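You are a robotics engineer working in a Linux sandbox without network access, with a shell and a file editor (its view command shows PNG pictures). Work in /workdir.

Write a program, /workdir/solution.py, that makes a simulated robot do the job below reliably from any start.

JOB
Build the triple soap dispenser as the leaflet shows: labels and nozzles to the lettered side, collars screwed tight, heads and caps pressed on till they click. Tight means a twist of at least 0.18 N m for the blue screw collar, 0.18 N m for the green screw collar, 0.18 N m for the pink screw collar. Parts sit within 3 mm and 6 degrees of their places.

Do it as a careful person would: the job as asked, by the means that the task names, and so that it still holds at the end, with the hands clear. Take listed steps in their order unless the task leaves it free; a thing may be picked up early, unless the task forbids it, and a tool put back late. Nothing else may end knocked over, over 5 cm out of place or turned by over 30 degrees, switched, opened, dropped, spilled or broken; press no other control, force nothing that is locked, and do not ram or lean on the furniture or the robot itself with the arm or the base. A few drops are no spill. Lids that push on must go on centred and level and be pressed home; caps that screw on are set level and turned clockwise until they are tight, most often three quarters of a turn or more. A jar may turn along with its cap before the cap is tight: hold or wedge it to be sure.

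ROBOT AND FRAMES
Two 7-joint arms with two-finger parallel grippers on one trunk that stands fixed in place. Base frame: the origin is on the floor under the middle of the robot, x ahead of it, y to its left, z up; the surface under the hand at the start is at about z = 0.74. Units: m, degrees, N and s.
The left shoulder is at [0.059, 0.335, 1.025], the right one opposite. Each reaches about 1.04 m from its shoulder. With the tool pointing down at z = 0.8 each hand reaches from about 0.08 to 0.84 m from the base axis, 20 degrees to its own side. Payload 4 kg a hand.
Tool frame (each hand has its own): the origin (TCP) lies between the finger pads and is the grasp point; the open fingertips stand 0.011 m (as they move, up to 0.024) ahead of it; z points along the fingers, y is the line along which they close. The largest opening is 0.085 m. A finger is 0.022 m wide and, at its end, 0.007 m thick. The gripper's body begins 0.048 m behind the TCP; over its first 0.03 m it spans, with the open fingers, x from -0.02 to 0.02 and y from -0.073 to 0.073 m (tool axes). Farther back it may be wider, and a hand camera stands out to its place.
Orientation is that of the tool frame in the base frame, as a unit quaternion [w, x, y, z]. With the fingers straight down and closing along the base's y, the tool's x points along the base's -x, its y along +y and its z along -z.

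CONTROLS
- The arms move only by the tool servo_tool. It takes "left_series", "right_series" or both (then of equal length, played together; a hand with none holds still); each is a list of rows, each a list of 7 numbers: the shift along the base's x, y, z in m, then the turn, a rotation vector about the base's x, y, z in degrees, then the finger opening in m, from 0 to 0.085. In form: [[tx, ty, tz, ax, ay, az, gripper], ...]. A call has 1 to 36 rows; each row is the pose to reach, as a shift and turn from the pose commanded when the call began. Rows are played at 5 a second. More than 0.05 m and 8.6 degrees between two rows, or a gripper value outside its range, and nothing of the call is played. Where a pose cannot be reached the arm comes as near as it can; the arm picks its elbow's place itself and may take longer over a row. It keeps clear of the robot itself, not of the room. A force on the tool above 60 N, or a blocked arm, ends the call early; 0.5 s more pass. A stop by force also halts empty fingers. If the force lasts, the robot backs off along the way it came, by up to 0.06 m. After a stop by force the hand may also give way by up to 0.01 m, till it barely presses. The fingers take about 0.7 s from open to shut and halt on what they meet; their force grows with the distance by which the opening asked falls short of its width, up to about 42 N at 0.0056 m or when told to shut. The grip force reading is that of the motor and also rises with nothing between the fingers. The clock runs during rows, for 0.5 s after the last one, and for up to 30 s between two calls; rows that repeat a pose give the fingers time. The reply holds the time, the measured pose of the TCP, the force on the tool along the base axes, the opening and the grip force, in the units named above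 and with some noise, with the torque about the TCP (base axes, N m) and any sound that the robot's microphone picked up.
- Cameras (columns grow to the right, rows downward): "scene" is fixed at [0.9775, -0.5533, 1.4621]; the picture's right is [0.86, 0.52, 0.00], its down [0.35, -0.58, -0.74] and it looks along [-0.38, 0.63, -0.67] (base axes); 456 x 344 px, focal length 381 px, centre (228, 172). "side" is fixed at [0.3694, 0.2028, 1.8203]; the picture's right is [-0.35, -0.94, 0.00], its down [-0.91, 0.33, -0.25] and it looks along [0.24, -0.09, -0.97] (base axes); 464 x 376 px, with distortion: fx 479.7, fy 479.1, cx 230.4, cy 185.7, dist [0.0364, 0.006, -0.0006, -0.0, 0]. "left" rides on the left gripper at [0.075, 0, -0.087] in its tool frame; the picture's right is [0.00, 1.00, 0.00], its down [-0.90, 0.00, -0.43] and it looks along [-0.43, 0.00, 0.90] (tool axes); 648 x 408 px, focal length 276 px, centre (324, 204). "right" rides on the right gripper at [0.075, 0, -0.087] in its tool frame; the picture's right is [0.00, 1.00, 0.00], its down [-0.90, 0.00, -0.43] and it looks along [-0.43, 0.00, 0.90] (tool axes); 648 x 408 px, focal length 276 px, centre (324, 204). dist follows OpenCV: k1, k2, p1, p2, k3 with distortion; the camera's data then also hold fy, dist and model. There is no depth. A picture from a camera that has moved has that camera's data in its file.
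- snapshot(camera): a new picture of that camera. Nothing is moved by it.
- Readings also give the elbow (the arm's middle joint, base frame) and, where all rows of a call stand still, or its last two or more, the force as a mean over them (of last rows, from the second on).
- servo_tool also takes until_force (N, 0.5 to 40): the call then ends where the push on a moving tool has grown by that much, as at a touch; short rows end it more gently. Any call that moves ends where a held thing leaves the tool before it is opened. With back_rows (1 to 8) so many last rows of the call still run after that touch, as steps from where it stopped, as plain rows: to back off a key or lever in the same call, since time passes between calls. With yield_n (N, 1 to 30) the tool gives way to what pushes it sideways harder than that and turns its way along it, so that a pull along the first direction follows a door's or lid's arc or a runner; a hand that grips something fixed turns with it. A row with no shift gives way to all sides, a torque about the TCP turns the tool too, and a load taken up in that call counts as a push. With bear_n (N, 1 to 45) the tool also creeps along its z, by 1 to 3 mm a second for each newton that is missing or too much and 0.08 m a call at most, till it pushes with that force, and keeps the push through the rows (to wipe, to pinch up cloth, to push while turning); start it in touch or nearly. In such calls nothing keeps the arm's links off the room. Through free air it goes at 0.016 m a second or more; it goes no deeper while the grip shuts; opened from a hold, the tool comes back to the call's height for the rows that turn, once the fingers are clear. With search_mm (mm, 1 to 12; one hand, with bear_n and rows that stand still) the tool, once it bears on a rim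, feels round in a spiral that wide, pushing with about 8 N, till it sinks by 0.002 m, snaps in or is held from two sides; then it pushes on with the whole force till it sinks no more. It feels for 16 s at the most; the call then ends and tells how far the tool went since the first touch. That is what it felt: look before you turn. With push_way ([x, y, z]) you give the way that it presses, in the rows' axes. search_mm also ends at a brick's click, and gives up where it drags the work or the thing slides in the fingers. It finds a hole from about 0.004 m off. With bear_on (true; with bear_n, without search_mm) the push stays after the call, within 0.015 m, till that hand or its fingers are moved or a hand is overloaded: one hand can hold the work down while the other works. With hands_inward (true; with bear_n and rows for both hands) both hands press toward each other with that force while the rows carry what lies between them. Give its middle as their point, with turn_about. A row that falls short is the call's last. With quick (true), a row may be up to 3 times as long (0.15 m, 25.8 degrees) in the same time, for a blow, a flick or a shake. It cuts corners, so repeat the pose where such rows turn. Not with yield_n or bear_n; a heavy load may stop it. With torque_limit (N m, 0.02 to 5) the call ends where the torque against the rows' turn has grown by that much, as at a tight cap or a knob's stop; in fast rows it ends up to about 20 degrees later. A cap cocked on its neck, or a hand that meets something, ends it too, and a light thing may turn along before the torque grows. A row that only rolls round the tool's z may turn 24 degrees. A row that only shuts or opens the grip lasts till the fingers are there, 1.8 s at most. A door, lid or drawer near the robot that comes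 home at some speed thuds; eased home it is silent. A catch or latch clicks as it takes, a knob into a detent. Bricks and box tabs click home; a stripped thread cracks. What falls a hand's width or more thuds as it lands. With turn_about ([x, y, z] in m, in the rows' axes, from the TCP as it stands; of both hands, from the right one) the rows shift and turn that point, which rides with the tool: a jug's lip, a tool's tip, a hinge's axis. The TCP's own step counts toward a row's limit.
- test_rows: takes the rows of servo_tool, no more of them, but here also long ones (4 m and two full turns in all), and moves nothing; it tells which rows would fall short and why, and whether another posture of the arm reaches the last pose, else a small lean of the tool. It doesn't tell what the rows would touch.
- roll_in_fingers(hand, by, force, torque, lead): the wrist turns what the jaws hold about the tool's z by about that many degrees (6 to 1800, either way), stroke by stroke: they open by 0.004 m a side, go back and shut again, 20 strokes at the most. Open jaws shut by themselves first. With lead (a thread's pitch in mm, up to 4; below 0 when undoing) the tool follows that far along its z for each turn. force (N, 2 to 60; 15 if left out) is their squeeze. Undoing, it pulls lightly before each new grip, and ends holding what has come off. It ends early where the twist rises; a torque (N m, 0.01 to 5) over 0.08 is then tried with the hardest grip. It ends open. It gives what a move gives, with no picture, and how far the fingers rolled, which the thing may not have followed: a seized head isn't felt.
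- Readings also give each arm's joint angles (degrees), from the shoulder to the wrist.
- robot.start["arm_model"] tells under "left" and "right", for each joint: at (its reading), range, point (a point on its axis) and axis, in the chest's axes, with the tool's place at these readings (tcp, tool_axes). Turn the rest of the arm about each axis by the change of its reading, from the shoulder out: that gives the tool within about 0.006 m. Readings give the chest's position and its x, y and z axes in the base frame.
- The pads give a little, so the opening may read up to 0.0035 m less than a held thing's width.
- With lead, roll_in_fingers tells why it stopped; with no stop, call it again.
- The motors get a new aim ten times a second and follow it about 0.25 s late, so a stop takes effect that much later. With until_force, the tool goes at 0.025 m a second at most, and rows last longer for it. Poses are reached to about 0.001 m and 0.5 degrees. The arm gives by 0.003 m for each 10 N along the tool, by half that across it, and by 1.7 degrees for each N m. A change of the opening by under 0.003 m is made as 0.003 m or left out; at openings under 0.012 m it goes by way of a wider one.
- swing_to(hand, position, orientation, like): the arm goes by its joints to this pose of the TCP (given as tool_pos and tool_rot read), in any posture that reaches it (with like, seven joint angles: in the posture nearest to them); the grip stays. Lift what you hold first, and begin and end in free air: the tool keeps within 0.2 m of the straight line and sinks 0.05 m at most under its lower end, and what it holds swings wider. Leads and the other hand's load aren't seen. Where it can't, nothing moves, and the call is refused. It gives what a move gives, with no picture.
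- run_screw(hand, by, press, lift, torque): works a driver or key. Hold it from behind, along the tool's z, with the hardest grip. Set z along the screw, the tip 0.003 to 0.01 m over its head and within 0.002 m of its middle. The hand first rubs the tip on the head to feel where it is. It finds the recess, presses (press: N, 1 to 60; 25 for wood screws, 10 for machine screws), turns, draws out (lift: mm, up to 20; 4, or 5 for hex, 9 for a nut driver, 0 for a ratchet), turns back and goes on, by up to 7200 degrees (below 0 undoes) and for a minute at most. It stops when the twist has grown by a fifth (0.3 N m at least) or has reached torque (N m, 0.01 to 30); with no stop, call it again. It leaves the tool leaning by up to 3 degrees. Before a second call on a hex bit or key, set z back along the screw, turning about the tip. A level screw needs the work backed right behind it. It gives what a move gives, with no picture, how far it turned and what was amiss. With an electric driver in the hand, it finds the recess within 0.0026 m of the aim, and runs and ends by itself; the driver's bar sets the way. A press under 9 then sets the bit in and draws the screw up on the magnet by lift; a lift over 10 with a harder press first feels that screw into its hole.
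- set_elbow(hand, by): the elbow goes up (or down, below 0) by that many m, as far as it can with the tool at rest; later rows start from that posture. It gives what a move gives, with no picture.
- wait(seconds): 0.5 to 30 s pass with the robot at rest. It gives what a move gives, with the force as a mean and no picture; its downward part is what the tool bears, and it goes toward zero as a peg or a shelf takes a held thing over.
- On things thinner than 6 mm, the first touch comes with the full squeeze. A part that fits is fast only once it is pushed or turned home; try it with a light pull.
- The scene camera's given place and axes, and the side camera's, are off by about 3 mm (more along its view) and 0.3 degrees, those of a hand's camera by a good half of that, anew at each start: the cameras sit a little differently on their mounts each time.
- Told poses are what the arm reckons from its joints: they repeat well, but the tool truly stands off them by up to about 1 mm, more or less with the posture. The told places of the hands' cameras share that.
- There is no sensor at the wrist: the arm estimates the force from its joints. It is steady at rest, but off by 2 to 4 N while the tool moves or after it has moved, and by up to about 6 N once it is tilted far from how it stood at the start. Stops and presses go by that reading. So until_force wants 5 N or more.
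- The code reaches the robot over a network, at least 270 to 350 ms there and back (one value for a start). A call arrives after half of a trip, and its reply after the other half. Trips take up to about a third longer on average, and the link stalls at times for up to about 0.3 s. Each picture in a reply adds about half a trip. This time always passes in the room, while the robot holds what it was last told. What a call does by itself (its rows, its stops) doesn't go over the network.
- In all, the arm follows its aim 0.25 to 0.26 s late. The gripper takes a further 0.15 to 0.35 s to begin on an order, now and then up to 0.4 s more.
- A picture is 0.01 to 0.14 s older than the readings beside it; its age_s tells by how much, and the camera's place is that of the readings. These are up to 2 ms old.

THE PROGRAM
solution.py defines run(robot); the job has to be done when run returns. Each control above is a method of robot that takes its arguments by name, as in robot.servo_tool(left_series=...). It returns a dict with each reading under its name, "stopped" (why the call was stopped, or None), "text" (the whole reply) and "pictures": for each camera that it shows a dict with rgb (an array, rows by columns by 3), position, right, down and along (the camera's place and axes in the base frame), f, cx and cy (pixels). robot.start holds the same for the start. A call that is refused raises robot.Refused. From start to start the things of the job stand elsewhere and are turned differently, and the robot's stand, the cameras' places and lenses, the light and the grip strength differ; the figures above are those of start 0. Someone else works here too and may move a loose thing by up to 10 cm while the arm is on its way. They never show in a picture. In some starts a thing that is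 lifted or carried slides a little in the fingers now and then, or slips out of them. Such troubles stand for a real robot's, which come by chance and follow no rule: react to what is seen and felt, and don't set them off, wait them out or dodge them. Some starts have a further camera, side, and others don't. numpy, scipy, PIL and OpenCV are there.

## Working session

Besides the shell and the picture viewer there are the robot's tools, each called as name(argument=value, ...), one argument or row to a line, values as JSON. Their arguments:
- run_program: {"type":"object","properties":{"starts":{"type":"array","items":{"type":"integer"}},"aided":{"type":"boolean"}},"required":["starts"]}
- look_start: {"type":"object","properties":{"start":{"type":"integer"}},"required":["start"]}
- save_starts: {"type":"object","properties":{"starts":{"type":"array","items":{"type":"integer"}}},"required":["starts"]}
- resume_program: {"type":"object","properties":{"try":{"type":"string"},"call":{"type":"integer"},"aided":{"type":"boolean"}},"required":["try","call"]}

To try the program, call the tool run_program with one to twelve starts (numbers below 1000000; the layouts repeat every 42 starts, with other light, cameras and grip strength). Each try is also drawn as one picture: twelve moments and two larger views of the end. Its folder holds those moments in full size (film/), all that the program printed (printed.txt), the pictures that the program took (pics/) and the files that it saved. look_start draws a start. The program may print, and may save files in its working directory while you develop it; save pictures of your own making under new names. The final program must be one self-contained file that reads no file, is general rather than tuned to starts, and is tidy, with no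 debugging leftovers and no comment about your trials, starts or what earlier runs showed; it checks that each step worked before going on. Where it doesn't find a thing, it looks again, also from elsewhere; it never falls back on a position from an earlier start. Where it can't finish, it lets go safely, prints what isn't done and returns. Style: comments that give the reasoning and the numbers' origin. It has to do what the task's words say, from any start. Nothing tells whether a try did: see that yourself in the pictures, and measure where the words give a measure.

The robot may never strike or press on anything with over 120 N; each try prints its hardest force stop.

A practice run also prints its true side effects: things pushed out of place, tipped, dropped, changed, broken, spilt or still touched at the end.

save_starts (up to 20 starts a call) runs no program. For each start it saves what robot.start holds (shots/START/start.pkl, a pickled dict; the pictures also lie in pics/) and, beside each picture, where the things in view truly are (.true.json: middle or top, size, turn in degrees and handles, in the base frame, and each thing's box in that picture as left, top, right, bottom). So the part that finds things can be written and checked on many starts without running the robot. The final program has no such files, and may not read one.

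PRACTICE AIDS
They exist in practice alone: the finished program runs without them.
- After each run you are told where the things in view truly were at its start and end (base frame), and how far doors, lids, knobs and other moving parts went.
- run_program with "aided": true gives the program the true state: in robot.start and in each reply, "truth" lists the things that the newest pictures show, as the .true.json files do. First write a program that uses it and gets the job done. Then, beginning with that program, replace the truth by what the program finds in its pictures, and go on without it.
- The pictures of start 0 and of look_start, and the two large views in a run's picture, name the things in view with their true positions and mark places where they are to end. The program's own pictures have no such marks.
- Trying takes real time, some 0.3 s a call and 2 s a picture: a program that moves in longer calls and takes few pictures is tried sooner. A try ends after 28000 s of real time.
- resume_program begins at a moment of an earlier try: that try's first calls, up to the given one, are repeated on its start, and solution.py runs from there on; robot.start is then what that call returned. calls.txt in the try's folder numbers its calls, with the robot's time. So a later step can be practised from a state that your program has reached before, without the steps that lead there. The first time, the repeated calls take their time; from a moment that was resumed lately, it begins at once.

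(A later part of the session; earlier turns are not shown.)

```bash
cd /workdir && cat src/f_find.py src/g_arm.py
```

```text
# ------------------------------------------------------------------------------------------------
# Finding things on the table
# ------------------------------------------------------------------------------------------------

class Ground:
    """A piece of the table (x and y from, x and y to) as a grid onto which pictures are mapped."""

    def __init__(self, area, cell):
        self.corner, self.cell = np.array(area[:2]), cell
        self.shape = tuple(int((high - low) / cell) for low, high in zip(area[:2], area[2:]))
        self.xy = self.corner + cell * np.stack(np.mgrid[:self.shape[0], :self.shape[1]], axis=-1)

    def map(self, view, image, z):
        """The image as it would lie on the level plane at this height; 0 where it has nothing."""
        plane = np.array([[0, self.cell, self.corner[0]], [self.cell, 0, self.corner[1]], [0, 0, z], [0, 0, 1]])
        to_picture = view.lens @ (inverse(view.pose) @ plane)[:3]
        mapped = cv2.warpPerspective(image, to_picture, self.shape[::-1], flags=cv2.INTER_LINEAR | cv2.WARP_INVERSE_MAP)
        mapped[(self.xy - view.pose[:2, 3]) @ view.pose[:2, 2] + (z - view.pose[2, 3]) * view.pose[2, 2] < 0.02] = 0
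        return mapped

    def footprints(self, views, image_of, levels, known):
        """Where something stands that shows in image_of(view) at all these heights, as a mean over the
        views, and where any view sees. The known parts hide what is behind them; near views count most."""
        total, weight = np.zeros((2, *self.shape), np.float32)
        for view in views:
            free = view.open_pixels(known)
            seen = np.min([self.map(view, free, z) for z in levels], axis=0) > 0.9
            seen = seen * (0.1 / (((self.xy - view.pose[:2, 3]) ** 2).sum(axis=2) + 0.1)) ** 2
            total += seen * np.min([self.map(view, image_of(view), z) for z in levels], axis=0)
            weight += seen
        return total / np.maximum(weight, 1e-6), weight > 0.02


def disc(cells):
    return cv2.getStructuringElement(cv2.MORPH_ELLIPSE, (cells, cells))


def largest_patch(mask):
    """The convex outline of the mask's largest patch, filled."""
    patch = np.zeros(mask.shape, np.uint8)
    outlines = cv2.findContours(np.uint8(mask), cv2.RETR_EXTERNAL, cv2.CHAIN_APPROX_SIMPLE)[0]
    if outlines:
        cv2.fillConvexPoly(patch, cv2.convexHull(max(outlines, key=cv2.contourArea)), 1)
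    return patch


class Room:
    """The table's front and right edges, and what stands on it besides the job: leaflet and caddy."""

    def __init__(self, views):
        self.ground = ground = Ground((0.12, -0.75, 1.15, 0.75), 0.005)
        x, y = ground.xy[..., 0], ground.xy[..., 1]
        bare = ground.footprints(views, lambda view: view.likeness("bare"), [TABLE], [])[0]
        self.front = float(x[np.argmax(bare[:, np.abs(y[0]) < 0.55].mean(axis=1) > 0.6), 0])
        gap = (bare[(x[:, 0] > self.front) & (x[:, 0] < self.front + 0.3)].mean(axis=0) < 0.3) & (y[0] < -0.5)
        self.right = float(y[0, gap].max(initial=-0.7))
        self.area = (self.front - 0.03, self.right - 0.03, self.front + 0.62, 0.64)

        # Paper reads over 1.17 and the caddy under 0.5; the table's rear half reads 0.7 to 1.05.
        light, seen = ground.footprints(views, lambda view: view.rgb.mean(axis=2), [TABLE], [])
        rear = seen & (x > self.front + 0.33)
        leaflet = largest_patch(cv2.morphologyEx(np.uint8(rear & (light > 1.13)), cv2.MORPH_CLOSE, disc(3)))
        caddy = largest_patch(cv2.morphologyEx(np.uint8(rear & (light < 0.55)), cv2.MORPH_OPEN, disc(21)))
        self.clutter = np.float32(leaflet | caddy)
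        # The leaflet leans back by 30 degrees and is 0.26 m high; the caddy's rim is 0.13 m high, its handle 0.21.
        height = np.maximum(np.minimum(1.73 * ground.cell * np.cumsum(leaflet, axis=0), 0.27) * leaflet,
                            np.minimum(0.14 + ground.cell * cv2.distanceTransform(caddy, cv2.DIST_L2, 3), 0.22) * caddy)
        height = cv2.dilate(np.float32(height), disc(3))[::2, ::2]
        lowest = cv2.erode(height, disc(3))
        self.cloud = np.array([(*xy, TABLE + z) for xy, low, top in zip(ground.xy[::2, ::2][height > 0], lowest[height > 0], height[height > 0])
                               for z in np.arange(top, low - 0.005, -0.01)]).reshape(-1, 3)

    def holds(self, xy, margin=0.0):
        """Whether these points are on the open table, by this margin."""
        free = (cv2.distanceTransform(np.uint8(self.clutter == 0), cv2.DIST_L2, 3) - cv2.distanceTransform(np.uint8(self.clutter), cv2.DIST_L2, 3)) * self.ground.cell
        cell = np.clip(np.int32((xy - self.ground.corner) / self.ground.cell), 0, np.subtract(self.ground.shape, 1))
        return (free[cell[..., 0], cell[..., 1]] > margin) & (xy > np.add((self.front, self.right), margin)).all(axis=-1)


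def candidates(part, views, known, room, area, count=3):
    """Poses at which the part's footprint is filled with its colour and has none around it, with
    that contrast from 0 to 1, the best first."""
    kind = part.kind
    ground = Ground(area, 0.005 if kind.shape.radius > 0.05 else 0.0025)
    levels = [TABLE + kind.rest + z / 1e3 for z in kind.levels]
    filled, seen = ground.footprints(views, lambda view: view.likeness(part.colour), levels, known)
    if kind.shape.radius > 0.05:        # holes, pockets and inserts leave gaps of up to 30 mm in the big parts
        filled = cv2.morphologyEx(filled, cv2.MORPH_CLOSE, disc(7))
    seen = np.float32(seen & (ground.xy > (room.front, room.right)).all(axis=-1))
    size = math.ceil((kind.shape.radius + 0.012) / ground.cell)
    grid = np.stack([*np.mgrid[-size:size + 1, -size:size + 1] * ground.cell, np.zeros((2 * size + 1,) * 2)], axis=-1)
    solids = [s for s in kind.shape.solids if s.z0 < kind.levels[-1] / 1e3 <= s.z1]
    spacing = math.degrees(0.005 / kind.shape.radius)
    best, best_yaw = np.zeros((2, *ground.shape))
    for yaw in np.arange(0, kind.outline_period, spacing) if kind.outline_period else [0.0]:
        distance = np.min([s.flat_distance((grid @ turn((0, 0, yaw)))[..., :2]) for s in solids], axis=0)
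        means = []
        for zone, unseen in ((distance < -0.001, 0.0), ((distance > 0.002) & (distance < 0.006 + ground.cell), 0.5)):
            zone = np.float32(zone / zone.sum())
            share, found = (cv2.filter2D(image, -1, zone, borderType=cv2.BORDER_CONSTANT) for image in (seen, filled * seen))
            means.append((found + unseen * np.maximum(0.7 - share, 0)) / np.maximum(share, 0.7))
        better = means[0] - means[1] > best
        best[better], best_yaw[better] = (means[0] - means[1])[better], yaw
    best *= room.holds(ground.xy)
    found = []
    for _ in range(count):
        peak = np.unravel_index(best.argmax(), best.shape)
        found.append((float(best[peak]), upright(*ground.xy[peak], TABLE + kind.rest, best_yaw[peak])))
        best[np.linalg.norm(ground.xy - ground.xy[peak], axis=2) < max(0.02, kind.shape.radius / 2)] = 0
    return found


def locate(part, views, known, room, area):
    """Looks for the part standing on the table and sets its pose; tells whether it was found. Each
    view judges by itself, since two of them may disagree by some millimetres about a place."""
    best, yaw = (0.0, None), 8 if part.kind.period else 0
    for contrast, pose in candidates(part, views, known, room, area):
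        if contrast > max(0.2, best[0]):
            trial = part.at(pose)
            clearest = sorted(views, key=lambda view: -view.detail(trial.cloud[::5], known))[:3]
            Fit([trial], clearest, known, on_table(0.005, yaw), 0.006 + trial.kind.shape.radius / 20)
            fits = [Fit([trial.at(trial.pose)], [view], known, on_table(0.003, yaw / 4), 0.004) for view in clearest]
            support = sum(fit.support * fit.count for fit in fits) / max(sum(fit.count for fit in fits), 1)
            log(part.name, round(contrast, 2), round(support, 2), np.round(trial.pose[:2, 3], 3))
            if support > 0.45 and contrast * support > best[0]:
                best = (contrast * support, trial.pose)
    if best[0]:
        part.pose = best[1]
    return best[0] > 0


def sharpness(view, points, normal):
    """How many pixels a centimetre takes up across a patch that faces this way."""
    way = view.pose[:3, 3] - points.mean(axis=0)
    return max(0.0, 0.01 * view.lens[0, 0] * (way @ normal) / length(way) ** 2)


def label_patches(part, pose):
    """Where the labels would be with the part in this pose: points, and the colour that tells. The
    stand has three coloured ones of 56 by 16 mm; a bottle's is white, on a wall of its own colour."""
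    if part.kind is STAND:
        return [(carry(pose, np.array([(x + dx, -40.5, z) for dx in range(-20, 21, 5) for z in (13, 15, 17)]) / 1e3), colour)
                for colour, x in zip(COLOURS, POCKETS)]
    return [(carry(pose, np.array([(x, -24.2, z) for x in (-10, -5, 0, 5, 10) for z in range(32, 61, 7)]) / 1e3), part.colour)]


def read_front(part, views, others):
    """Turns the pose of a bottle or the stand so that its -y is the labelled side; tells whether
    that side could be made out."""
    sides = [part.pose @ upright(0, 0, 0, yaw) for yaw in range(0, 360, part.kind.outline_period)]
    evidence, marks = [], []
    for pose in sides:
        total = weight = 0.0
        for (points, colour), view in itertools.product(label_patches(part, pose), views):
            pixels, shown = sharpness(view, points, -pose[:3, 1]), view.shows(points, others, but=part)
            if pixels > 1.5 and shown.mean() > 0.5:
                share = view.sample(view.likeness(colour), view.project(points[shown])[0][None]).mean()
                total += pixels * ((share - 0.25 if part.kind is STAND else 0.65 - share))
                weight += pixels
        marks.append((round(float(total / max(weight, 1e-6)), 2), round(float(weight), 1)))
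        evidence.append(total / max(weight, 4.0))       # an unseen side has none either way
    log(part.name, marks)
    part.pose = sides[int(np.argmax(evidence))]
    first, second = sorted(evidence)[:-3:-1]
    return first - second > 0.2
# ------------------------------------------------------------------------------------------------
# The arms
# ------------------------------------------------------------------------------------------------

OPEN = 0.085
WRIST_BEHIND = 0.3095   # wrist centre behind the TCP, from arm_model
UPPER_ARM, FOREARM = 0.42, 0.314
WALL = 0.56             # for the wrist: a wall stands at y = 0.68
REACH = (0.29, 0.715)   # shoulder to wrist with the elbow bent by 135 and by 26 degrees (limits: 145, 2)
FULL_REACH = 0.73       # with 12 degrees, only to get hold of a part
ROLL = (10.0, 310.0)    # see Arm.roll; the last joint's +-175 degrees less room for the elbow's swing
PARK = {"left": (0.45, 0.48, 1.02), "right": (0.40, -0.60, 1.02)}
CLEARING = {"left": (0.38, 0.13, 1.0), "right": (0.38, -0.54, 1.0)}
POINT_DOWN = np.diag([-1.0, 1.0, -1.0])


class Setback(Exception):
    """Something did not go as planned; the step may be tried again."""


class Stuck(Exception):
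    """The step cannot be done."""


def tool_pose(at, yaw, tilt=0.0):
    """Fingers down, closing along a level line. The camera looks toward `yaw`, and `tilt` swings
    the fingertips that way too."""
    return frame(at, turn((0, 0, yaw)) @ turn((0, -tilt, 0)) @ POINT_DOWN)


def tool_yaw(pose):
    return math.degrees(math.atan2(-pose[0, 1], pose[1, 1]))


def tool_tilt(pose):
    return math.degrees(math.atan2(-pose[2, 0], -pose[2, 2]))


class Arm:
    def __init__(self, robot, side, readings):
        self.robot, self.side, self.readings = robot, side, readings
        self.sign = 1.0 if side == "left" else -1.0
        self.shoulder = np.add(robot.start["arm_model"][side]["point"][1], robot.start["chest position"])
        self.opening = OPEN             # the commanded opening
        # The camera's pose in the tool frame. Its told place wanders by a millimetre round the tool's
        # as that turns, so it is read only once, and then calibrated.
        told = robot.start["pictures"][side]
        axes = Rotation.from_matrix(np.transpose([told["right"], told["down"], told["along"]]))
        self.mount = inverse(self.pose) @ frame(told["position"], axes.as_matrix())
        self.load = None                # the part in the fingers
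        self.grip = None                # its pose in the tool frame, as last seen
        self.seat = None                # the same as it was taken, or after its last slide
        self.clicked = False            # whether the part being fitted has snapped in
        self.shunned = []               # tool poses at which something went wrong
        self.view = None                # its camera's last picture

    @property
    def pose(self):
        w, x, y, z = self.readings[self.side + "_tool_rot"]
        return frame(self.readings[self.side + "_tool_pos"], Rotation.from_quat([x, y, z, w]).as_matrix())

    @property
    def width(self):
        return self.readings[self.side + "_grip_width"]

    @property
    def force(self):
        return np.array(self.readings[self.side + "_wrist_force"])

    @property
    def twist(self):
        """The torque on the tool about the vertical; positive while it turns something clockwise."""
        return self.readings[self.side + "_torque"][2]

    def holds(self, kind):
        """The pads give by up to 3.5 mm."""
        return self.opening == 0 and -0.0045 < self.width - kind.width < 0.003

    def wrist(self, pose):
        return pose[:3, 3] - WRIST_BEHIND * pose[:3, 2]

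    def bearing(self, point):
        return math.degrees(math.atan2(point[1] - self.shoulder[1], point[0] - self.shoulder[0]))

    def roll(self, pose, near=160.0):
        """How far the tool is turned away from looking straight out from the shoulder, which is
        where the last joint has its dead sector: each arm can only turn one way round from there."""
        return near + wrap(self.sign * (tool_yaw(pose) - self.bearing(self.wrist(pose))) - near)

    def stretch(self, pose):
        return length(self.wrist(pose) - self.shoulder)

    def bend(self, pose):
        """The angle of the wrist, with the elbow straight above the line from the shoulder."""
        arm = self.wrist(pose) - self.shoulder
        inner = math.acos(np.clip((arm @ arm + FOREARM ** 2 - UPPER_ARM ** 2) / (2 * length(arm) * FOREARM), -1, 1))
        slope = math.atan2(arm[2], length(arm[:2])) - inner
        forearm = np.array([*arm[:2] / length(arm[:2]) * math.cos(slope), math.sin(slope)])
        return math.degrees(math.acos(np.clip(forearm @ pose[:3, 2], -1, 1)))

    def reaches(self, pose, limit=REACH[1]):
        """The wrist bends by up to 117 degrees, and a steep tilt takes up some of the last joint's range."""
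        spare = max(0.0, 150 - lean_of(pose))
        return (REACH[0] <= self.stretch(pose) <= limit and ROLL[0] + spare <= self.roll(pose) <= ROLL[1] - spare
                and self.bend(pose) < 110 and self.wrist(pose)[1] < WALL)

    def within_reach(self, pose, limit=REACH[1]):
        """The pose, moved level toward or away from the shoulder as far as the elbow needs."""
        arm = self.wrist(pose) - self.shoulder
        wanted = np.clip(length(arm), REACH[0], limit)
        flat = math.sqrt(max(wanted ** 2 - arm[2] ** 2, 0.01))
        return shifted(pose, *(arm[:2] * (flat / length(arm[:2]) - 1)))

    def above(self, pose, height):
        """This much higher, and drawn in if the arm would otherwise be stretched more than it is there."""
        return self.within_reach(shifted(pose, z=height), max(REACH[1], self.stretch(pose)))

    def path(self, goals, step=0.04):
        """Poses along straight lines from the present pose, turning the way round that the last
        joint allows. That joint reads about 160 less the roll."""
        poses, start = [], self.pose
        roll = self.roll(start, 160 - self.readings[self.side + "_joint angles"][6])
        for goal in goals:
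            spin = wrap(tool_yaw(goal) - tool_yaw(start))
            swing = wrap(self.bearing(self.wrist(goal)) - self.bearing(self.wrist(start)))
            if abs(spin - swing) > 15:
                spin += 360 * round((self.sign * (self.roll(goal) - roll) + swing - spin) / 360)
            rest = turn_between(start, upright(0, 0, 0, -spin) @ goal)
            shift = goal[:3, 3] - start[:3, 3]
            count = max(1, math.ceil(length(shift) / step), math.ceil((abs(spin) + length(rest)) / 8))
            for t in np.arange(1, count) / count:
                pose = frame(start[:3, 3] + t * shift, turn((0, 0, t * spin)) @ turn(t * rest) @ start[:3, :3])
                poses.append(self.within_reach(pose) if abs(spin) > 15 else pose)
            poses.append(goal)
            start, roll = goal, roll + self.sign * (spin - swing)
        return [pose for last, goal in zip([self.pose] + poses, poses) for pose in self._split(last, goal)]

    @staticmethod
    def _split(start, goal):
        """Keeps a row under its limit of 0.05 m."""
        count = math.ceil(length(goal[:3, 3] - start[:3, 3]) / 0.048)
        return [frame(start[:3, 3] + t * (goal[:3, 3] - start[:3, 3]), turn(t * turn_between(start, goal)) @ start[:3, :3])
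                for t in np.arange(1, count) / count] + [goal]

    def rows(self, poses, start):
        return [[*map(float, pose[:3, 3] - start[:3, 3]), *map(float, turn_between(start, pose)),
                 float(self.opening)] for pose in poses]

    def call(self, control, **arguments):
        reply = getattr(self.robot, control)(**arguments)
        self.readings.update(reply)
        self.clicked = (self.clicked or "heard: snap" in reply["text"]) and "heard: pop" not in reply["text"]
        return reply

    def play(self, poses, **options):
        """Runs the poses as rows and gives the last reply. Rows count from the commanded pose, which
        is not told; counting from the measured one makes each move correct the one before."""
        start = self.pose
        for first in range(0, len(poses), 20):      # 20 rows of 8 degrees stay short of half a turn
            part = poses[first:first + 20]
            reply = self.call("servo_tool", **{self.side + "_series": self.rows(part, start)}, **options)
            if reply["stopped"]:
                break
            start = part[-1]
        return reply

    def miss(self, goal):
        """How far the tool is from the goal, with a degree counted as 2 mm."""
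        return max(length(self.pose[:3, 3] - goal[:3, 3]), 0.002 * length(turn_between(self.pose, goal)))

    def move(self, *goals, step=0.04, within=0.004, if_needed=False):
        """Through free air, by way of each goal, to `within` of the last."""
        if if_needed and self.miss(goals[-1]) <= within:
            return
        for _ in range(3):
            poses = self.path(goals, step)
            stopped = self.play(poses + poses[-1:])["stopped"]
            if stopped:
                raise Setback(stopped)
            goals = goals[-1:]
            if self.miss(goals[0]) <= within:
                return
        if self.miss(goals[0]) > 0.006:
            self.shunned.append(goals[0])
            raise Setback("the arm fell short")

    def feel_to(self, goal, force=10, step=0.01):
        """Slowly along a straight line; tells whether it touched something on the way. The force
        reading wanders by up to 4 N while the arm moves."""
        return bool(self.play(self.path([goal], step) + [goal], until_force=force)["stopped"])

    def descend(self, goal, within=0.001):
        """Down among the parts, where nothing should be in the way."""
        self.move(self.above(goal, self.pose[2, 3] - goal[2, 3]), within=0.002, if_needed=True)
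        if self.feel_to(goal):
            self.shunned.append(goal)
            raise Setback("something is in the way of the hand")
        self.move(goal, step=0.005, within=within, if_needed=True)

    def rise(self, height):
        """Straight up to this height of the TCP."""
        if height > self.pose[2, 3] + 0.002:
            self.move(self.within_reach(shifted(self.pose, z=height - self.pose[2, 3])), step=0.02, within=0.006)

    def press(self, forces, idle):
        """Bears straight down with one force after the other until the part snaps in, then eases off.
        The arm gives unevenly, and the side force that this brings jams the part. So each round
        yields to it, as counted from the `idle` reading, and circles a little to break the friction."""
        start = self.pose[2, 3]

        def bear(force, radius):
            aside = np.clip(0.00025 * (self.force - idle), -0.002, 0.002) * (1, 1, 0)
            poses = [shifted(self.pose, *(aside + radius * heading(60 * k) * (k < 6))) for k in range(9 if radius else 5)]
            self.play(poses, bear_n=force, push_way=[0, 0, -1])
            log("bear", force, np.round(aside[:2] * 1e3, 1), np.round(self.force - idle, 1), round((start - self.pose[2, 3]) * 1e3, 1), self.clicked)

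        for count, force in enumerate(forces):
            if not self.clicked and start - self.pose[2, 3] < 0.003:        # further down, the pads are sliding
                bear(force, min(0.0004 * count, 0.0012))
        bear(6, 0)

    def look(self):
        self.call("wait", seconds=0.5)      # the arm creeps on by 0.3 mm after a move
        self.view = View(self.robot.snapshot(camera=self.side)["pictures"][self.side], self)
        return self.view

    def set_fingers(self, opening):
        self.opening = float(np.clip(opening, 0, OPEN))
        self.play([self.pose])

    def facing(self, at, roll, tilt=0.0):
        """The tool at this point, turned by `roll` from looking straight out."""
        return tool_pose(at, self.bearing(at) + self.sign * roll, tilt)

    def park(self):
        """Out on its own side, yet far enough from the shoulder that the upper arm leans forward."""
        goal = self.facing(PARK[self.side], np.clip(self.roll(self.pose), 90, 230))
        if length(self.pose[:3, 3] - goal[:3, 3]) > 0.02:
            self.move(shifted(self.pose, z=max(0.0, 0.95 - self.pose[2, 3])), goal)

    def untwist(self):
        """Turning the tool swings the elbow round, and once the upper arm leans back the arm cannot
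        find its way out again. So it is then swung into a plain posture, away from wall and shelf."""
        joints = self.readings[self.side + "_joint angles"]
        if joints[1] > 3 and abs(joints[2]) < 75:
            return
        goal = self.facing(CLEARING[self.side], np.clip(self.roll(self.pose), 110, 230))
        self.rise(0.96)
        self.play(self.path([frame(goal[:3, 3], self.pose[:3, :3])]))
        x, y, z, w = map(float, Rotation.from_matrix(goal[:3, :3]).as_quat())
        try:
            self.call("swing_to", hand=self.side, position=list(CLEARING[self.side]), orientation=[w, x, y, z],
                      like=[-self.sign * self.bearing(goal[:3, 3]), 12, 0, 100, 0, 70, 175 - self.roll(goal)])
        except self.robot.Refused:
            pass
```

```bash
cd /workdir && cat src/h_plan.py; cat src/i_bench.py | head -150
```

```text
# ------------------------------------------------------------------------------------------------
# Choosing grips and routes. A hold is the tool's pose in the frame of the part that it grips.
# Costs are in made-up units, of which a tilt of 20 degrees or a gap of only 10 mm counts as one.
# ------------------------------------------------------------------------------------------------

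def table_gaps(tool, opening):
    """How high each of the gripper's boxes is above the table."""
    up = (tool[2, 0], -abs(tool[2, 1]), tool[2, 2])
    return tool[2, 3] - TABLE + (gripper_boxes(opening) * up).min(axis=1).sum(axis=1)


def clearance(tool, opening, cloud):
    """The gripper's least distance from the points, up to 2 cm."""
    boxes = gripper_boxes(opening)
    points = carry(inverse(tool), cloud)
    points[:, 1] = np.abs(points[:, 1])
    x, y, z = points.T
    points = points[(y < 0.1) & (z < 0.045) & (np.abs(x) < np.where(z < -0.055, 0.12, 0.04))]   # the rest is 2 cm off
    gaps = np.maximum(np.maximum(boxes[:, :1] - points, points - boxes[:, 1:]), 0)
    return math.sqrt((gaps ** 2).sum(axis=2).min(initial=0.02 ** 2))


def nearby(cloud, point):
    """The points that a gripper at this point could come near: within a cone that opens upward."""
    rise = cloud[:, 2] - point[2]
    return cloud[(rise > -0.04) & (np.hypot(*(cloud[:, :2] - point[:2]).T) < 0.19 + 1.3 * rise)]


def tool_on(kind, yaw, tilt, along=0.0, raised=0.0):
    height = kind.low + raised + kind.bite * math.cos(math.radians(tilt)) + 0.011 * abs(math.sin(math.radians(tilt)))
    return tool_pose((along / 1e3, 0, height), yaw, tilt) @ frame((0, 0, kind.bite - fingertips(kind.width)))


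def suits(kind, hold):
    """Whether the fingers miss all else of the part: its nozzle, flange or shoulders."""
    return clearance(hold, kind.width + 0.008, kind.cloud) > 0.0015


@functools.lru_cache(maxsize=None)
def standing_holds(kind):
    """The holds from the part's top, with their costs. The yoke is taken 4 mm higher where it lies on the table."""
    holds = [(abs(along) / 40 + raised / 0.004, tool_on(kind, yaw, tilt, along, raised))
             for yaw, along in kind.flats or [(yaw, 0) for yaw in range(0, 360, 15)]
             for tilt in (0, 10, -10, 20, -20, 30, -30, 38, -38, 45, -45) for raised in ((0, 0.004) if kind.flats else (0,))]
    return [(cost, hold) for cost, hold in holds if suits(kind, hold)]


def squared(grip, kind):
    """The part's pose in the tool frame once the pads have centred it and laid it along their faces."""
    point, line = carry(grip, (0, 0, kind.span.mean())), grip[:3, 1 if kind.flats else 2]
    along = Rotation.align_vectors([line * ((0, 1, 0) if kind.flats else (1, 0, 1))], [line])[0].as_matrix()
    return frame(point * (1, 0, 1), along) @ frame(-point) @ grip


def turned_down(hold, lean, yaw=0.0):
    """The tool's attitude when it has swung the part about the closing line to this lean."""
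    return tool_pose((0, 0, 0), yaw, tool_tilt(hold) - math.copysign(lean, tool_tilt(hold)))


def fallen_holds(part, lean, cramped=False):
    """The holds, with their costs, that swing a fallen part to this lean. The gripper tilts by 45
    degrees toward its camera and 60 away before it meets the table, so a quarter turn is shared
    between taking and setting down. The pads are placed to have much of the part between them,
    yet to leave it little to fall when the fingertips are down on the table. Where it is `cramped`,
    holds with the pads off to either side, or with less of the part between them, are offered too."""
    kind, holds = part.kind, []
    tips = fingertips(kind.width)
    aside, bite = np.mgrid[-14:15:2, -2:23:2].reshape(2, -1) / 1e3
    shifts = np.column_stack([aside, 0 * aside, bite - tips])
    axis = np.outer(np.arange(*kind.span, 0.001), (0, 0, 1))
    uphill = math.degrees(math.atan2(part.pose[2, 1], part.pose[2, 0]))
    for yaw, tilt in itertools.product(uphill + np.arange(0, 360, 15), np.arange(-180, 180, 7.5)):
        centred = tool_pose((0, 0, kind.span.mean()), yaw, tilt)
        taking, setting = part.pose @ centred, turned_down(centred, lean)
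        if abs(taking[2, 1]) > 0.26 or not all(-47 < tool_tilt(tool) < 62 for tool in (taking, setting)):
            continue
        x, _, z = np.moveaxis(carry(inverse(centred), axis) - shifts[:, None], -1, 0)
        contact = ((np.abs(x) < 0.01) & (z < tips - 0.001) & (z > tips - 0.035)).sum(axis=1)       # in mm
        gap = table_gaps(taking, kind.width + 0.012).min() + shifts @ taking[2, :3]
        fall = (carry(setting @ inverse(centred), kind.cloud)[:, 2].min() - TABLE + 0.002
                - table_gaps(setting, kind.width).min() - shifts @ setting[2, :3])
        cost = np.maximum(fall, 0) / 0.003 + np.maximum(13 - contact, 0) / 2 + np.maximum(0.004 - gap, 0) / 0.002 + np.abs(aside) / 0.02
        cost[(contact < 5) | (gap < 0.002) | (fall > 0.02)] = np.inf
        groups = (np.digitize(aside, (-0.005, 0.005)) + 3 * (contact < 10)) * cramped
        for group in np.unique(groups):
            fitting = (k for k in np.argsort(cost) if groups[k] == group and cost[k] < np.inf and suits(kind, centred @ frame(shifts[k])))
            holds += [(cost[k] + 10 * abs(taking[2, 1]), centred @ frame(shifts[k])) for k in itertools.islice(fitting, 1)]
    return holds


def resting(kind, hold, lean, xy, yaw):
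    """The pose of a held part at this lean and spot, lowered till it or the fingertips meet the table."""
    tool = turned_down(hold, lean, yaw)
    pose = tool @ inverse(hold)
    gap = min(carry(pose, kind.cloud)[:, 2].min() - TABLE, table_gaps(tool, kind.width).min() - 0.002)
    return shifted(pose, *(xy - carry(pose, kind.middle)[:2]), -gap)


def pose_cost(arm, tool, opening, cloud, least):
    """What speaks against bringing the tool down there; infinite if it cannot be done."""
    gaps = table_gaps(tool, opening)
    if gaps[0] < 0.001 or not arm.reaches(tool, FULL_REACH):
        return math.inf
    room = gaps[2:].min()
    for height in (0, 0.03, 0.06):
        room = min(room, clearance(arm.above(tool, height), opening, cloud))
        if room < least:
            return math.inf
    stretch, top = arm.stretch(tool), shifted(tool, z=0.1)
    trouble = sum(length(tool[:2, 3] - other[:2, 3]) < 0.04 and length(turn_between(tool, other)) < 25 for other in arm.shunned)
    return (4 * (1 - room / 0.02) ** 2 + ((180 - lean_of(tool)) / 28) ** 2 + (max(0.0, arm.stretch(top) - 0.68) / 0.024) ** 2
            + max(0.0, 0.36 - stretch) / 0.04 + max(0.0, arm.bend(top) - 90) / 10 + 4 * trouble)


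class Plan:
    """One way to carry a part: the arm, its hold, how wide the fingers may open on the way in, and
    the part's pose at the far end."""

    def __init__(self, cost, part, arm, hold, opening, end=None):
        self.cost, self.part, self.arm, self.hold, self.opening, self.end = cost, part, arm, hold, opening, end


def cheapest(plans):
    return min(filter(None, plans), key=lambda plan: plan.cost, default=None)


def takings(arms, part, holds, cloud):
    """The plans, as yet without an end, to take the part by one of these holds."""
    kind, plans = part.kind, []
    cloud = nearby(cloud, carry(part.pose, (0, 0, kind.low)))
    for arm, (cost, hold) in itertools.product(arms, holds):
        for spare, extra in ((0.024, 0.0), (0.012, 1.0), (0.007, 3.0)):
            extra += pose_cost(arm, part.pose @ hold, kind.width + spare, cloud, 0.003)
            if extra < math.inf:
                plans.append(Plan(cost + extra, part, arm, hold, kind.width + spare))
            if extra < 3:
                break
    return plans


def best_plan(plans, ends_for, cloud, lift, wanted=lambda end: True):
    """The cheapest of these plans together with one of the ends_for(hold) that is wanted, or None.
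    The tool must be able to come straight down there from `lift` above."""
    best, clouds = None, {}
    for plan in sorted(plans, key=lambda plan: plan.cost):
        if best and plan.cost >= best.cost:
            break
        arm, kind, ends = plan.arm, plan.part.kind, []
        for end in ends_for(plan.hold):
            tool = end @ plan.hold
            if not (arm.reaches(tool) and arm.reaches(shifted(tool, z=lift))):
                continue
            spot = tuple(np.round(tool[:3, 3] / 0.02) * 0.02)
            if spot not in clouds:
                clouds[spot] = nearby(cloud, np.array(spot))
            start = plan.part.pose @ plan.hold
            ends.append((plan.cost + pose_cost(arm, tool, kind.width + 0.008, clouds[spot], 0.0015)
                         + abs(arm.roll(start) - arm.roll(tool)) / 300 + 2 * length(tool[:2, 3] - start[:2, 3]), end))
        for cost, end in sorted(ends, key=lambda entry: entry[0]):
            if cost < (best.cost if best else math.inf) and wanted(end):
                best = Plan(cost, plan.part, arm, plan.hold, plan.opening, end)
    return best


class Skyline:
    """How high the hand and its load have to be over each spot: 2 cm above the floor, or above
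    whatever stands within 1.5 cm of it."""
    CORNER, CELL, SHAPE = np.array([-0.1, -1.0]), 0.005, (280, 400)

    def __init__(self, cloud, floor):
        self.heights = np.full(self.SHAPE, floor, np.float32)
        np.maximum.at(self.heights, self.cells(cloud), cloud[:, 2])
        self.heights = cv2.dilate(self.heights, disc(7)) + 0.02

    def cells(self, points):
        return tuple(np.clip(np.int32((points[:, :2] - self.CORNER) / self.CELL), 0, np.subtract(self.SHAPE, 1)).T)

    def lifts(self, arm, tools):
        """How much higher each of these tool poses has to be; below 0 if it could be lower."""
        points = np.concatenate([np.stack(np.meshgrid(*(np.linspace(low, high, math.ceil((high - low) / 0.02) + 1) for low, high in box.T)),
                                          axis=-1).reshape(-1, 3) for box in gripper_boxes(max(arm.width, arm.opening))])
        points = np.concatenate([points, points * (1, -1, 1)] + ([carry(arm.grip, arm.load.kind.cloud)] if arm.load else []))
        return np.array([(self.heights[self.cells(body)] - body[:, 2]).max() for body in (carry(tool, points) for tool in tools)])
# ------------------------------------------------------------------------------------------------
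# What is on the table, and the looking that keeps this up to date
# ------------------------------------------------------------------------------------------------

CEILING = 1.02      # for the TCP: the wrist stands 0.38 m higher, and a shelf hangs at 1.41
# x, y toward the arm's own side, roll and tilt of views that together cover the table and, being
# turned different ways, tell how the camera sits on its mount.
SURVEY = ((0.62, 0.42, 40, 12), (0.62, 0.14, 40, 12), (0.52, 0.14, 115, 0),
          (0.52, 0.42, 80, 0), (0.42, 0.42, 170, 10), (0.42, 0.14, 205, 10))


class Bench:
    def __init__(self, robot):
        readings = dict(robot.start)
        self.arms = [Arm(robot, side, readings) for side in ("left", "right")]
        self.room = None
        self.stand = Part("stand", STAND, colour="slate")
        self.rack = Part("rack", RACK, colour="wood")
        self.trestle = Part("yoke rest", TRESTLE, colour="wood")
        self.fitted = [self.stand]
        self.loose = ([Part(colour + " bottle", BOTTLE, colour=colour) for colour in COLOURS] + [Part("yoke", YOKE, colour="slate")]
                      + [Part(f"{colour} {name}", kind, colour=colour)
                         for name, kind in (("collar", COLLAR), ("head", HEAD)) for colour in COLOURS]
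                      + [Part("cap", CAP, colour="black") for _ in POSTS] + [Part("insert", INSERT, colour="white") for _ in SLOTS])

    def standing(self, but=None):
        """The parts that are in no hand and whose place is known."""
        return [part for part in self.fitted + self.loose + [self.rack, self.trestle]
                if part.pose is not None and part is not but and all(part is not arm.load for arm in self.arms)]

    def missing(self):
        """The parts whose place is not known, the tall ones first: they hide the others."""
        parts = [part for part in [self.rack, self.stand] + self.loose if part.pose is None and not part.racked]
        return sorted(parts, key=lambda part: part.kind is not BOTTLE)

    def cloud(self, but=None):
        return np.concatenate([part.cloud for part in self.standing(but)] + [self.room.cloud])

    def top(self):
        """The height of the tallest part, also of one that may have been moved unseen."""
        return max([part.cloud[:, 2].max() for part in self.standing()] + [TABLE + BOTTLE.shape.height])

    def lose(self, part, where=None):
        racked = [other for other in self.loose if other.racked] + [self.rack]
        for other in racked if part in racked else [part]:
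            other.lose(other.middle if where is None else where)

    # -- moving about ----------------------------------------------------------------------------

    def call_on(self, arm):
        """Only one arm works at a time; the other waits at its side."""
        for other in self.arms:
            if other is not arm:
                other.park()
        if not arm.load:
            arm.untwist()

    def travel(self, arm, goal, low=False):
        """To the goal, or as far above it as things demand; nearer the robot where the leaflet or the
        caddy is in the way. A load is carried `low` while all places are known, so that it comes to
        less harm if it falls."""
        self.call_on(arm)
        low = low and not self.missing()
        skyline, routes = Skyline(self.cloud(), TABLE if low else self.top()), []
        for back in (0, 0.06, 0.12, 0.18):
            by_way_of = [arm.within_reach(shifted(pose, x=-back)) for pose in (arm.pose, goal) if back]
            poses = [arm.pose] + arm.path(by_way_of + [goal], 0.03)
            heights = np.array([pose[2, 3] for pose in poses]) + np.maximum(skyline.lifts(arm, poses), -1.0 if low else 0.0)
            routes.append((np.maximum(heights - CEILING, 0).sum() + back / 50, poses, heights))
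            if heights.max() <= CEILING:
                break
        _, poses, heights = min(routes, key=lambda route: route[0])
        heights[[0, -1]] = np.maximum(heights[[0, -1]], (arm.pose[2, 3], goal[2, 3]))
        # The arm cuts corners, so it climbs a row early, and by 3 cm a row at most.
        apart = np.abs(np.subtract.outer(*[np.arange(len(poses))] * 2))
        heights = np.minimum((heights - 0.03 * np.maximum(apart - 1, 0)).max(axis=1), CEILING)
        log("travel", len(poses), np.round(heights[[0, len(poses) // 2, -1]], 3), "back" * (len(routes) > 1))
        arm.rise(heights[0])
        arm.move(*[arm.within_reach(shifted(pose, z=height - pose[2, 3])) for pose, height in zip(poses[1:], heights[1:])], step=0.048)

    def withdraw(self, arm):
        arm.rise(min(CEILING, self.top() + 0.055))

    def look_at(self, points, normal=None, unlike=()):
        """Takes a picture from where the points show best, if they can be seen at all, and from another
        side than the views in `unlike`. A patch of wall has a `normal`. A loaded hand only shifts."""
        parts, middle, options = self.standing(), points.mean(axis=0), []
        cloud, loaded = self.cloud(), [arm for arm in self.arms if arm.load]
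        for arm in loaded or self.arms:
            if arm.load:
                tools = [shifted(arm.pose, x, y) for x, y in itertools.product(np.linspace(-0.08, 0.08, 5), repeat=2)]
            else:
                tools = [arm.facing((*(middle[:2] + shift), z), roll, tilt) for shift in itertools.product(np.linspace(-0.16, 0.16, 5), repeat=2)
                         for z, tilt in ((0.9, 0), (0.9, 25), (1.0, 0)) for roll in range(45, 280, 45)]
            for tool, lift in zip(tools, Skyline(cloud, self.top()).lifts(arm, tools)):
                tool = shifted(tool, z=max(lift, 0.0))
                if arm.reaches(tool) and tool[2, 3] <= CEILING:
                    view = arm.view.from_tool(tool)
                    worth = view.detail(points, parts) * (1 if normal is None else sharpness(view, points, normal))
                    for other in unlike:        # in full from 45 degrees apart
                        ways = [(one.pose[:3, 3] - middle) / length(one.pose[:3, 3] - middle) for one in (view, other)]
                        worth *= min(1.0, (1 - ways[0] @ ways[1]) / 0.3)
                    effort = length(tool[:3, 3] - arm.pose[:3, 3]) + abs(arm.roll(tool) - arm.roll(arm.pose)) / 400
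                    options.append((worth / (1 + effort), arm, tool))
        worth, arm, tool = max(options, key=lambda option: option[0], default=(0, None, None))
        if worth <= 0:
            return []
        self.travel(arm, tool)
        return [arm.look()]

    def look_round(self, point, radius):
        """Three pictures of what is at this point, from different sides."""
        points, views = np.array([point + r * heading(angle) for angle in range(0, 360, 45) for r in (radius / 3, radius)]), []
        for _ in range(3):
            views += self.look_at(points, unlike=views)
        return views

    # -- finding ---------------------------------------------------------------------------------

    def survey(self):
        """Finds the room and the parts, and calibrates the cameras on them."""
        views = []
        for arm in reversed(self.arms):
            arm.untwist()
        for arm in self.arms:
            self.call_on(arm)
            for x, y, roll, tilt in SURVEY:
                arm.move(arm.facing((x, arm.sign * y, CEILING), roll, tilt))
                views.append(arm.look())
        self.room = Room(views)
        found = [part for part in self.missing() if self.spot(part, views, self.room.area)]
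        for arm in self.arms:
            calibrate(arm, [view for view in views if view.arm is arm], found)
        for part in found + [part for part in self.standing() if part.racked]:
            clearest = max(views, key=lambda view: view.detail(part.cloud[::5], self.standing(part)))
            self.refit(part, [clearest])
            if part.kind in (STAND, BOTTLE):
                part.front_known = read_front(part, views, self.standing())
        return True

    def spot(self, part, views, area):
        """Looks for a part standing upright in these views, and places what goes with it."""
        if not locate(part, views, self.standing(part), self.room, area):
            return False
        if part.kind is YOKE:
            self.trestle.pose = shifted(part.pose, z=-YOKE.rest)
        if part is self.rack:
            slots = [Part("slot", INSERT, part.pose @ frame((x / 1e3, 0, 0.012)), "white") for x in SLOTS]
            slots.sort(key=lambda slot: -Fit([slot], views, [part], on_table(0.002, 0), 0.003).support)
            for insert, slot in zip([other for other in self.loose if other.racked], slots):
```

```bash
cd /workdir && cat src/i_bench.py | tail -n +151
```

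```text
                insert.pose = slot.pose
        return True

    def examine(self, part, view, refuted):
        """Goes to look closely at what may be the part in this view; tells whether it was."""
        for _ in range(2):
            contrast, point = sighting(part, [view], self.standing(), self.room, self.room.area, refuted)
            log("sighting", part.name, round(contrast, 2), point)
            if contrast < 0.15:
                break
            refuted.append(point)
            views = self.look_round(point, part.kind.size + 0.015)
            nearer = sighting(part, views, self.standing(), self.room, (*(point[:2] - 0.07), *(point[:2] + 0.07)))
            if nearer[0] > 0.15 and recognise(part, views, self.standing(), nearer[1]):
                log("FOUND", part.name, np.round(part.middle, 3), round(lean_of(part.pose)))
                if part.kind is YOKE and part.stands and abs(part.pose[2, 3] - TABLE - YOKE.rest) < 0.003:
                    self.trestle.pose = shifted(part.pose, z=-YOKE.rest)
                return True
        return False

    def find(self, part):
        """Looks for a part from new places: first round where it was, then all over the table."""
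        areas, refuted = [self.room.area], []
        if part.last_seen is not None:
            areas[:0] = [(*(part.last_seen - margin), *(part.last_seen + margin)) for margin in (0.07, 0.22)]
        for area in areas:
            xy = Ground(area, 0.02).xy.reshape(-1, 2)
            unseen = np.column_stack([xy, np.full(len(xy), TABLE + 0.01)])[self.room.holds(xy) & (xy[:, 0] < 0.93)]
            views = []
            while len(unseen) and len(views) < 14:
                crowd = np.linalg.norm(unseen[:, None, :2] - unseen[::5, :2], axis=2) < 0.17
                patch = crowd[:, crowd.sum(axis=0).argmax()]
                new = self.look_at(unseen[patch])
                views += new
                if new and (self.examine(part, new[0], refuted) if part.kind.width else self.spot(part, views, self.room.area)):
                    return
                shown = new[0].shows(unseen, self.standing(), margin=25) if new else patch
                unseen = unseen[~(shown if shown.any() else patch)]
        raise Stuck(f"the {part.name} is nowhere to be seen")

    def find_front(self, part):
        """Looks at one side after the other until it is clear which has the label."""
        views, first = [], part.pose
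        for yaw in range(0, 360, part.kind.outline_period):
            if not part.front_known:
                side = first @ upright(0, 0, 0, yaw)
                views += self.look_at(np.concatenate([p for p, _ in label_patches(part, side)]), -side[:3, 1])
                self.insist_on(part, views[-1:], 0.005)
                part.front_known = read_front(part, views, self.standing())
        if not part.front_known:
            raise Setback(f"the label of the {part.name} cannot be made out")

    def find_build(self):
        """Seeks the stand, with all that is in it, within 13 cm and 30 degrees of where it was."""
        pivot, views = self.stand.pose[:3, 3], []
        for _ in range(3):
            views += self.look_at(np.concatenate([part.cloud[::20] for part in self.fitted]), unlike=views)
        shifts, yaws = np.mgrid[-0.13:0.131:0.0065, -0.13:0.131:0.0065, :1].reshape(3, -1).T, np.arange(-30, 31, 3.0)
        border = carry(self.stand.pose, np.insert(Prism(16, 0, 0, 127, 37).ring, 2, 0, axis=1))
        scores = np.zeros((len(yaws), len(shifts)))
        for view, (points, colour) in itertools.product(views, [(part.cloud[::9], part.colour) for part in self.fitted] + [(border, "bare")]):
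            image = 0.3 + (view.likeness(colour) - 0.3) * view.open_pixels([])
            points = points[view.shows(points, self.fitted)] - pivot
            for row, yaw in zip(scores, yaws if len(points) else ()):
                row += view.sample(image, view.project(pivot + points @ turn((0, 0, -yaw)) + shifts[:, None])[0]).sum(axis=1)
        before = [part.pose for part in self.fitted]
        for best in np.argsort(-scores, axis=None)[:30:5]:
            move = nudge(np.array([*shifts[best % len(shifts)], 0, 0, yaws[best // len(shifts)]]), pivot)
            for part, pose in zip(self.fitted, before):
                part.pose = move @ pose
            if self.fit_build(views, 0.008) > 0.5:
                return
        raise Stuck("the stand is nowhere to be seen")

    # -- measuring -------------------------------------------------------------------------------

    def refit(self, part, views, reach=0.005):
        """Sets a part onto its edges; tells whether it is there, as far as the views show."""
        trial, yaw = part.at(part.pose), 6 if part.kind.period or not part.stands else 0
        fit = Fit([trial], views, self.standing(part), on_table(reach, yaw), reach, frame(part.middle)) if views else None
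        if not fit or fit.count < 20:
            return True
        log("refit", part.name, np.round(fit.moved[[0, 1, 5]] * (1e3, 1e3, 1), 1), round(fit.support, 2), fit.count)
        if fit.support > 0.35:
            part.pose = trial.pose
        return fit.support > 0.35

    def insist_on(self, part, views, reach):
        if not self.refit(part, views, reach):
            self.lose(part)
            raise Setback(f"the {part.name} is not where it was")

    def take_stock(self, view):
        """Gives up the places of parts that this view shows to have gone. A part that is there fills
        0.2 of its outline with its colour at the least, and a big one 0.45."""
        for part in self.loose + [self.rack]:
            if part in self.standing() and part.kind is not INSERT:
                points = part.cloud[::5]
                shown = view.shows(points, self.standing(), but=part)
                if shown.mean() > 0.6 and view.sample(view.likeness(part.colour), view.project(points[shown])[0][None]).mean() < (
                        0.3 if part.kind.size > 0.05 else 0.12):
                    log("GONE", part.name)
                    self.lose(part)

    def fit_build(self, views, reach):
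        """Fits all that is built so far as one body; gives the share of its edges that were found."""
        trials = [part.at(part.pose) for part in self.fitted]
        others = trials + [part for part in self.standing() if part not in self.fitted]
        fit = Fit(trials, views, others, on_table(max(reach, 0.003), 1.5), reach)
        log("build", np.round(fit.moved[[0, 1, 5]] * (1e3, 1e3, 1), 1), round(fit.support, 2), fit.count, np.round(fit.doubt[[0, 1, 5]] * (1e3, 1e3, 1), 2))
        if fit.support > 0.35:
            for part, trial in zip(self.fitted, trials):
                part.pose = trial.pose
        return fit.support if fit.count >= 20 else 1.0

    def measure_build(self, views, reach):
        if self.fit_build(views, reach) <= 0.35:
            self.find_build()
            raise Setback("the stand was not where it had been")

    def measure_load(self, arm, view):
        """Sees how the upright load sits in the fingers: a big one may have slid down, which one view
        tells from 3 mm on, and the facets of a neck or head turn it as the pads close. The place of
        a round part is known better from how it was taken than it can be seen here."""
        part, kind, fits = arm.load, arm.load.kind, []
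        if not arm.holds(kind):
            raise Setback(f"the {part.name} has slipped in the fingers")
        if not kind.period:
            return
        seat = arm.pose @ arm.seat
        for slide in (0, 0.005, 0.01, 0.015) if kind.size > 0.05 else (0,):
            view.held = [part.at(shifted(seat, z=-slide))]
            freedom = (0.0004, 0.0003, 0.002 if slide else 0.0002, 0.3, 0.3, 0.5 if kind.flats else 4)
            fit = Fit(view.held, [view], self.standing(), freedom, 0.003, upright(*carry(view.held[0].pose, (0, 0, kind.low)), tool_yaw(arm.pose)))
            slid = seat[2, 3] - view.held[0].pose[2, 3]
            if not slide or slid > 0.003:
                fits.append((fit.support - (0.1 if slide else 0), slid, view.held, fit))
        _, slid, view.held, fit = max(fits, key=lambda entry: entry[0])
        log("in hand", round(arm.width * 1e3, 1), round(slid * 1e3, 1), np.round(fit.moved * (1e3, 1e3, 1e3, 1, 1, 1), 1), round(fit.support, 2), fit.count)
        if fit.support < 0.3:
            view.held = [part.at(seat)]
        elif kind is HEAD:
            view.held = [part.at(seat @ upright(0, 0, 0, fit.moved[5]))]
        elif slid > 0.003:
            arm.seat = inverse(arm.pose) @ shifted(seat, z=-slid)
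        arm.grip = inverse(arm.pose) @ view.held[0].pose
```

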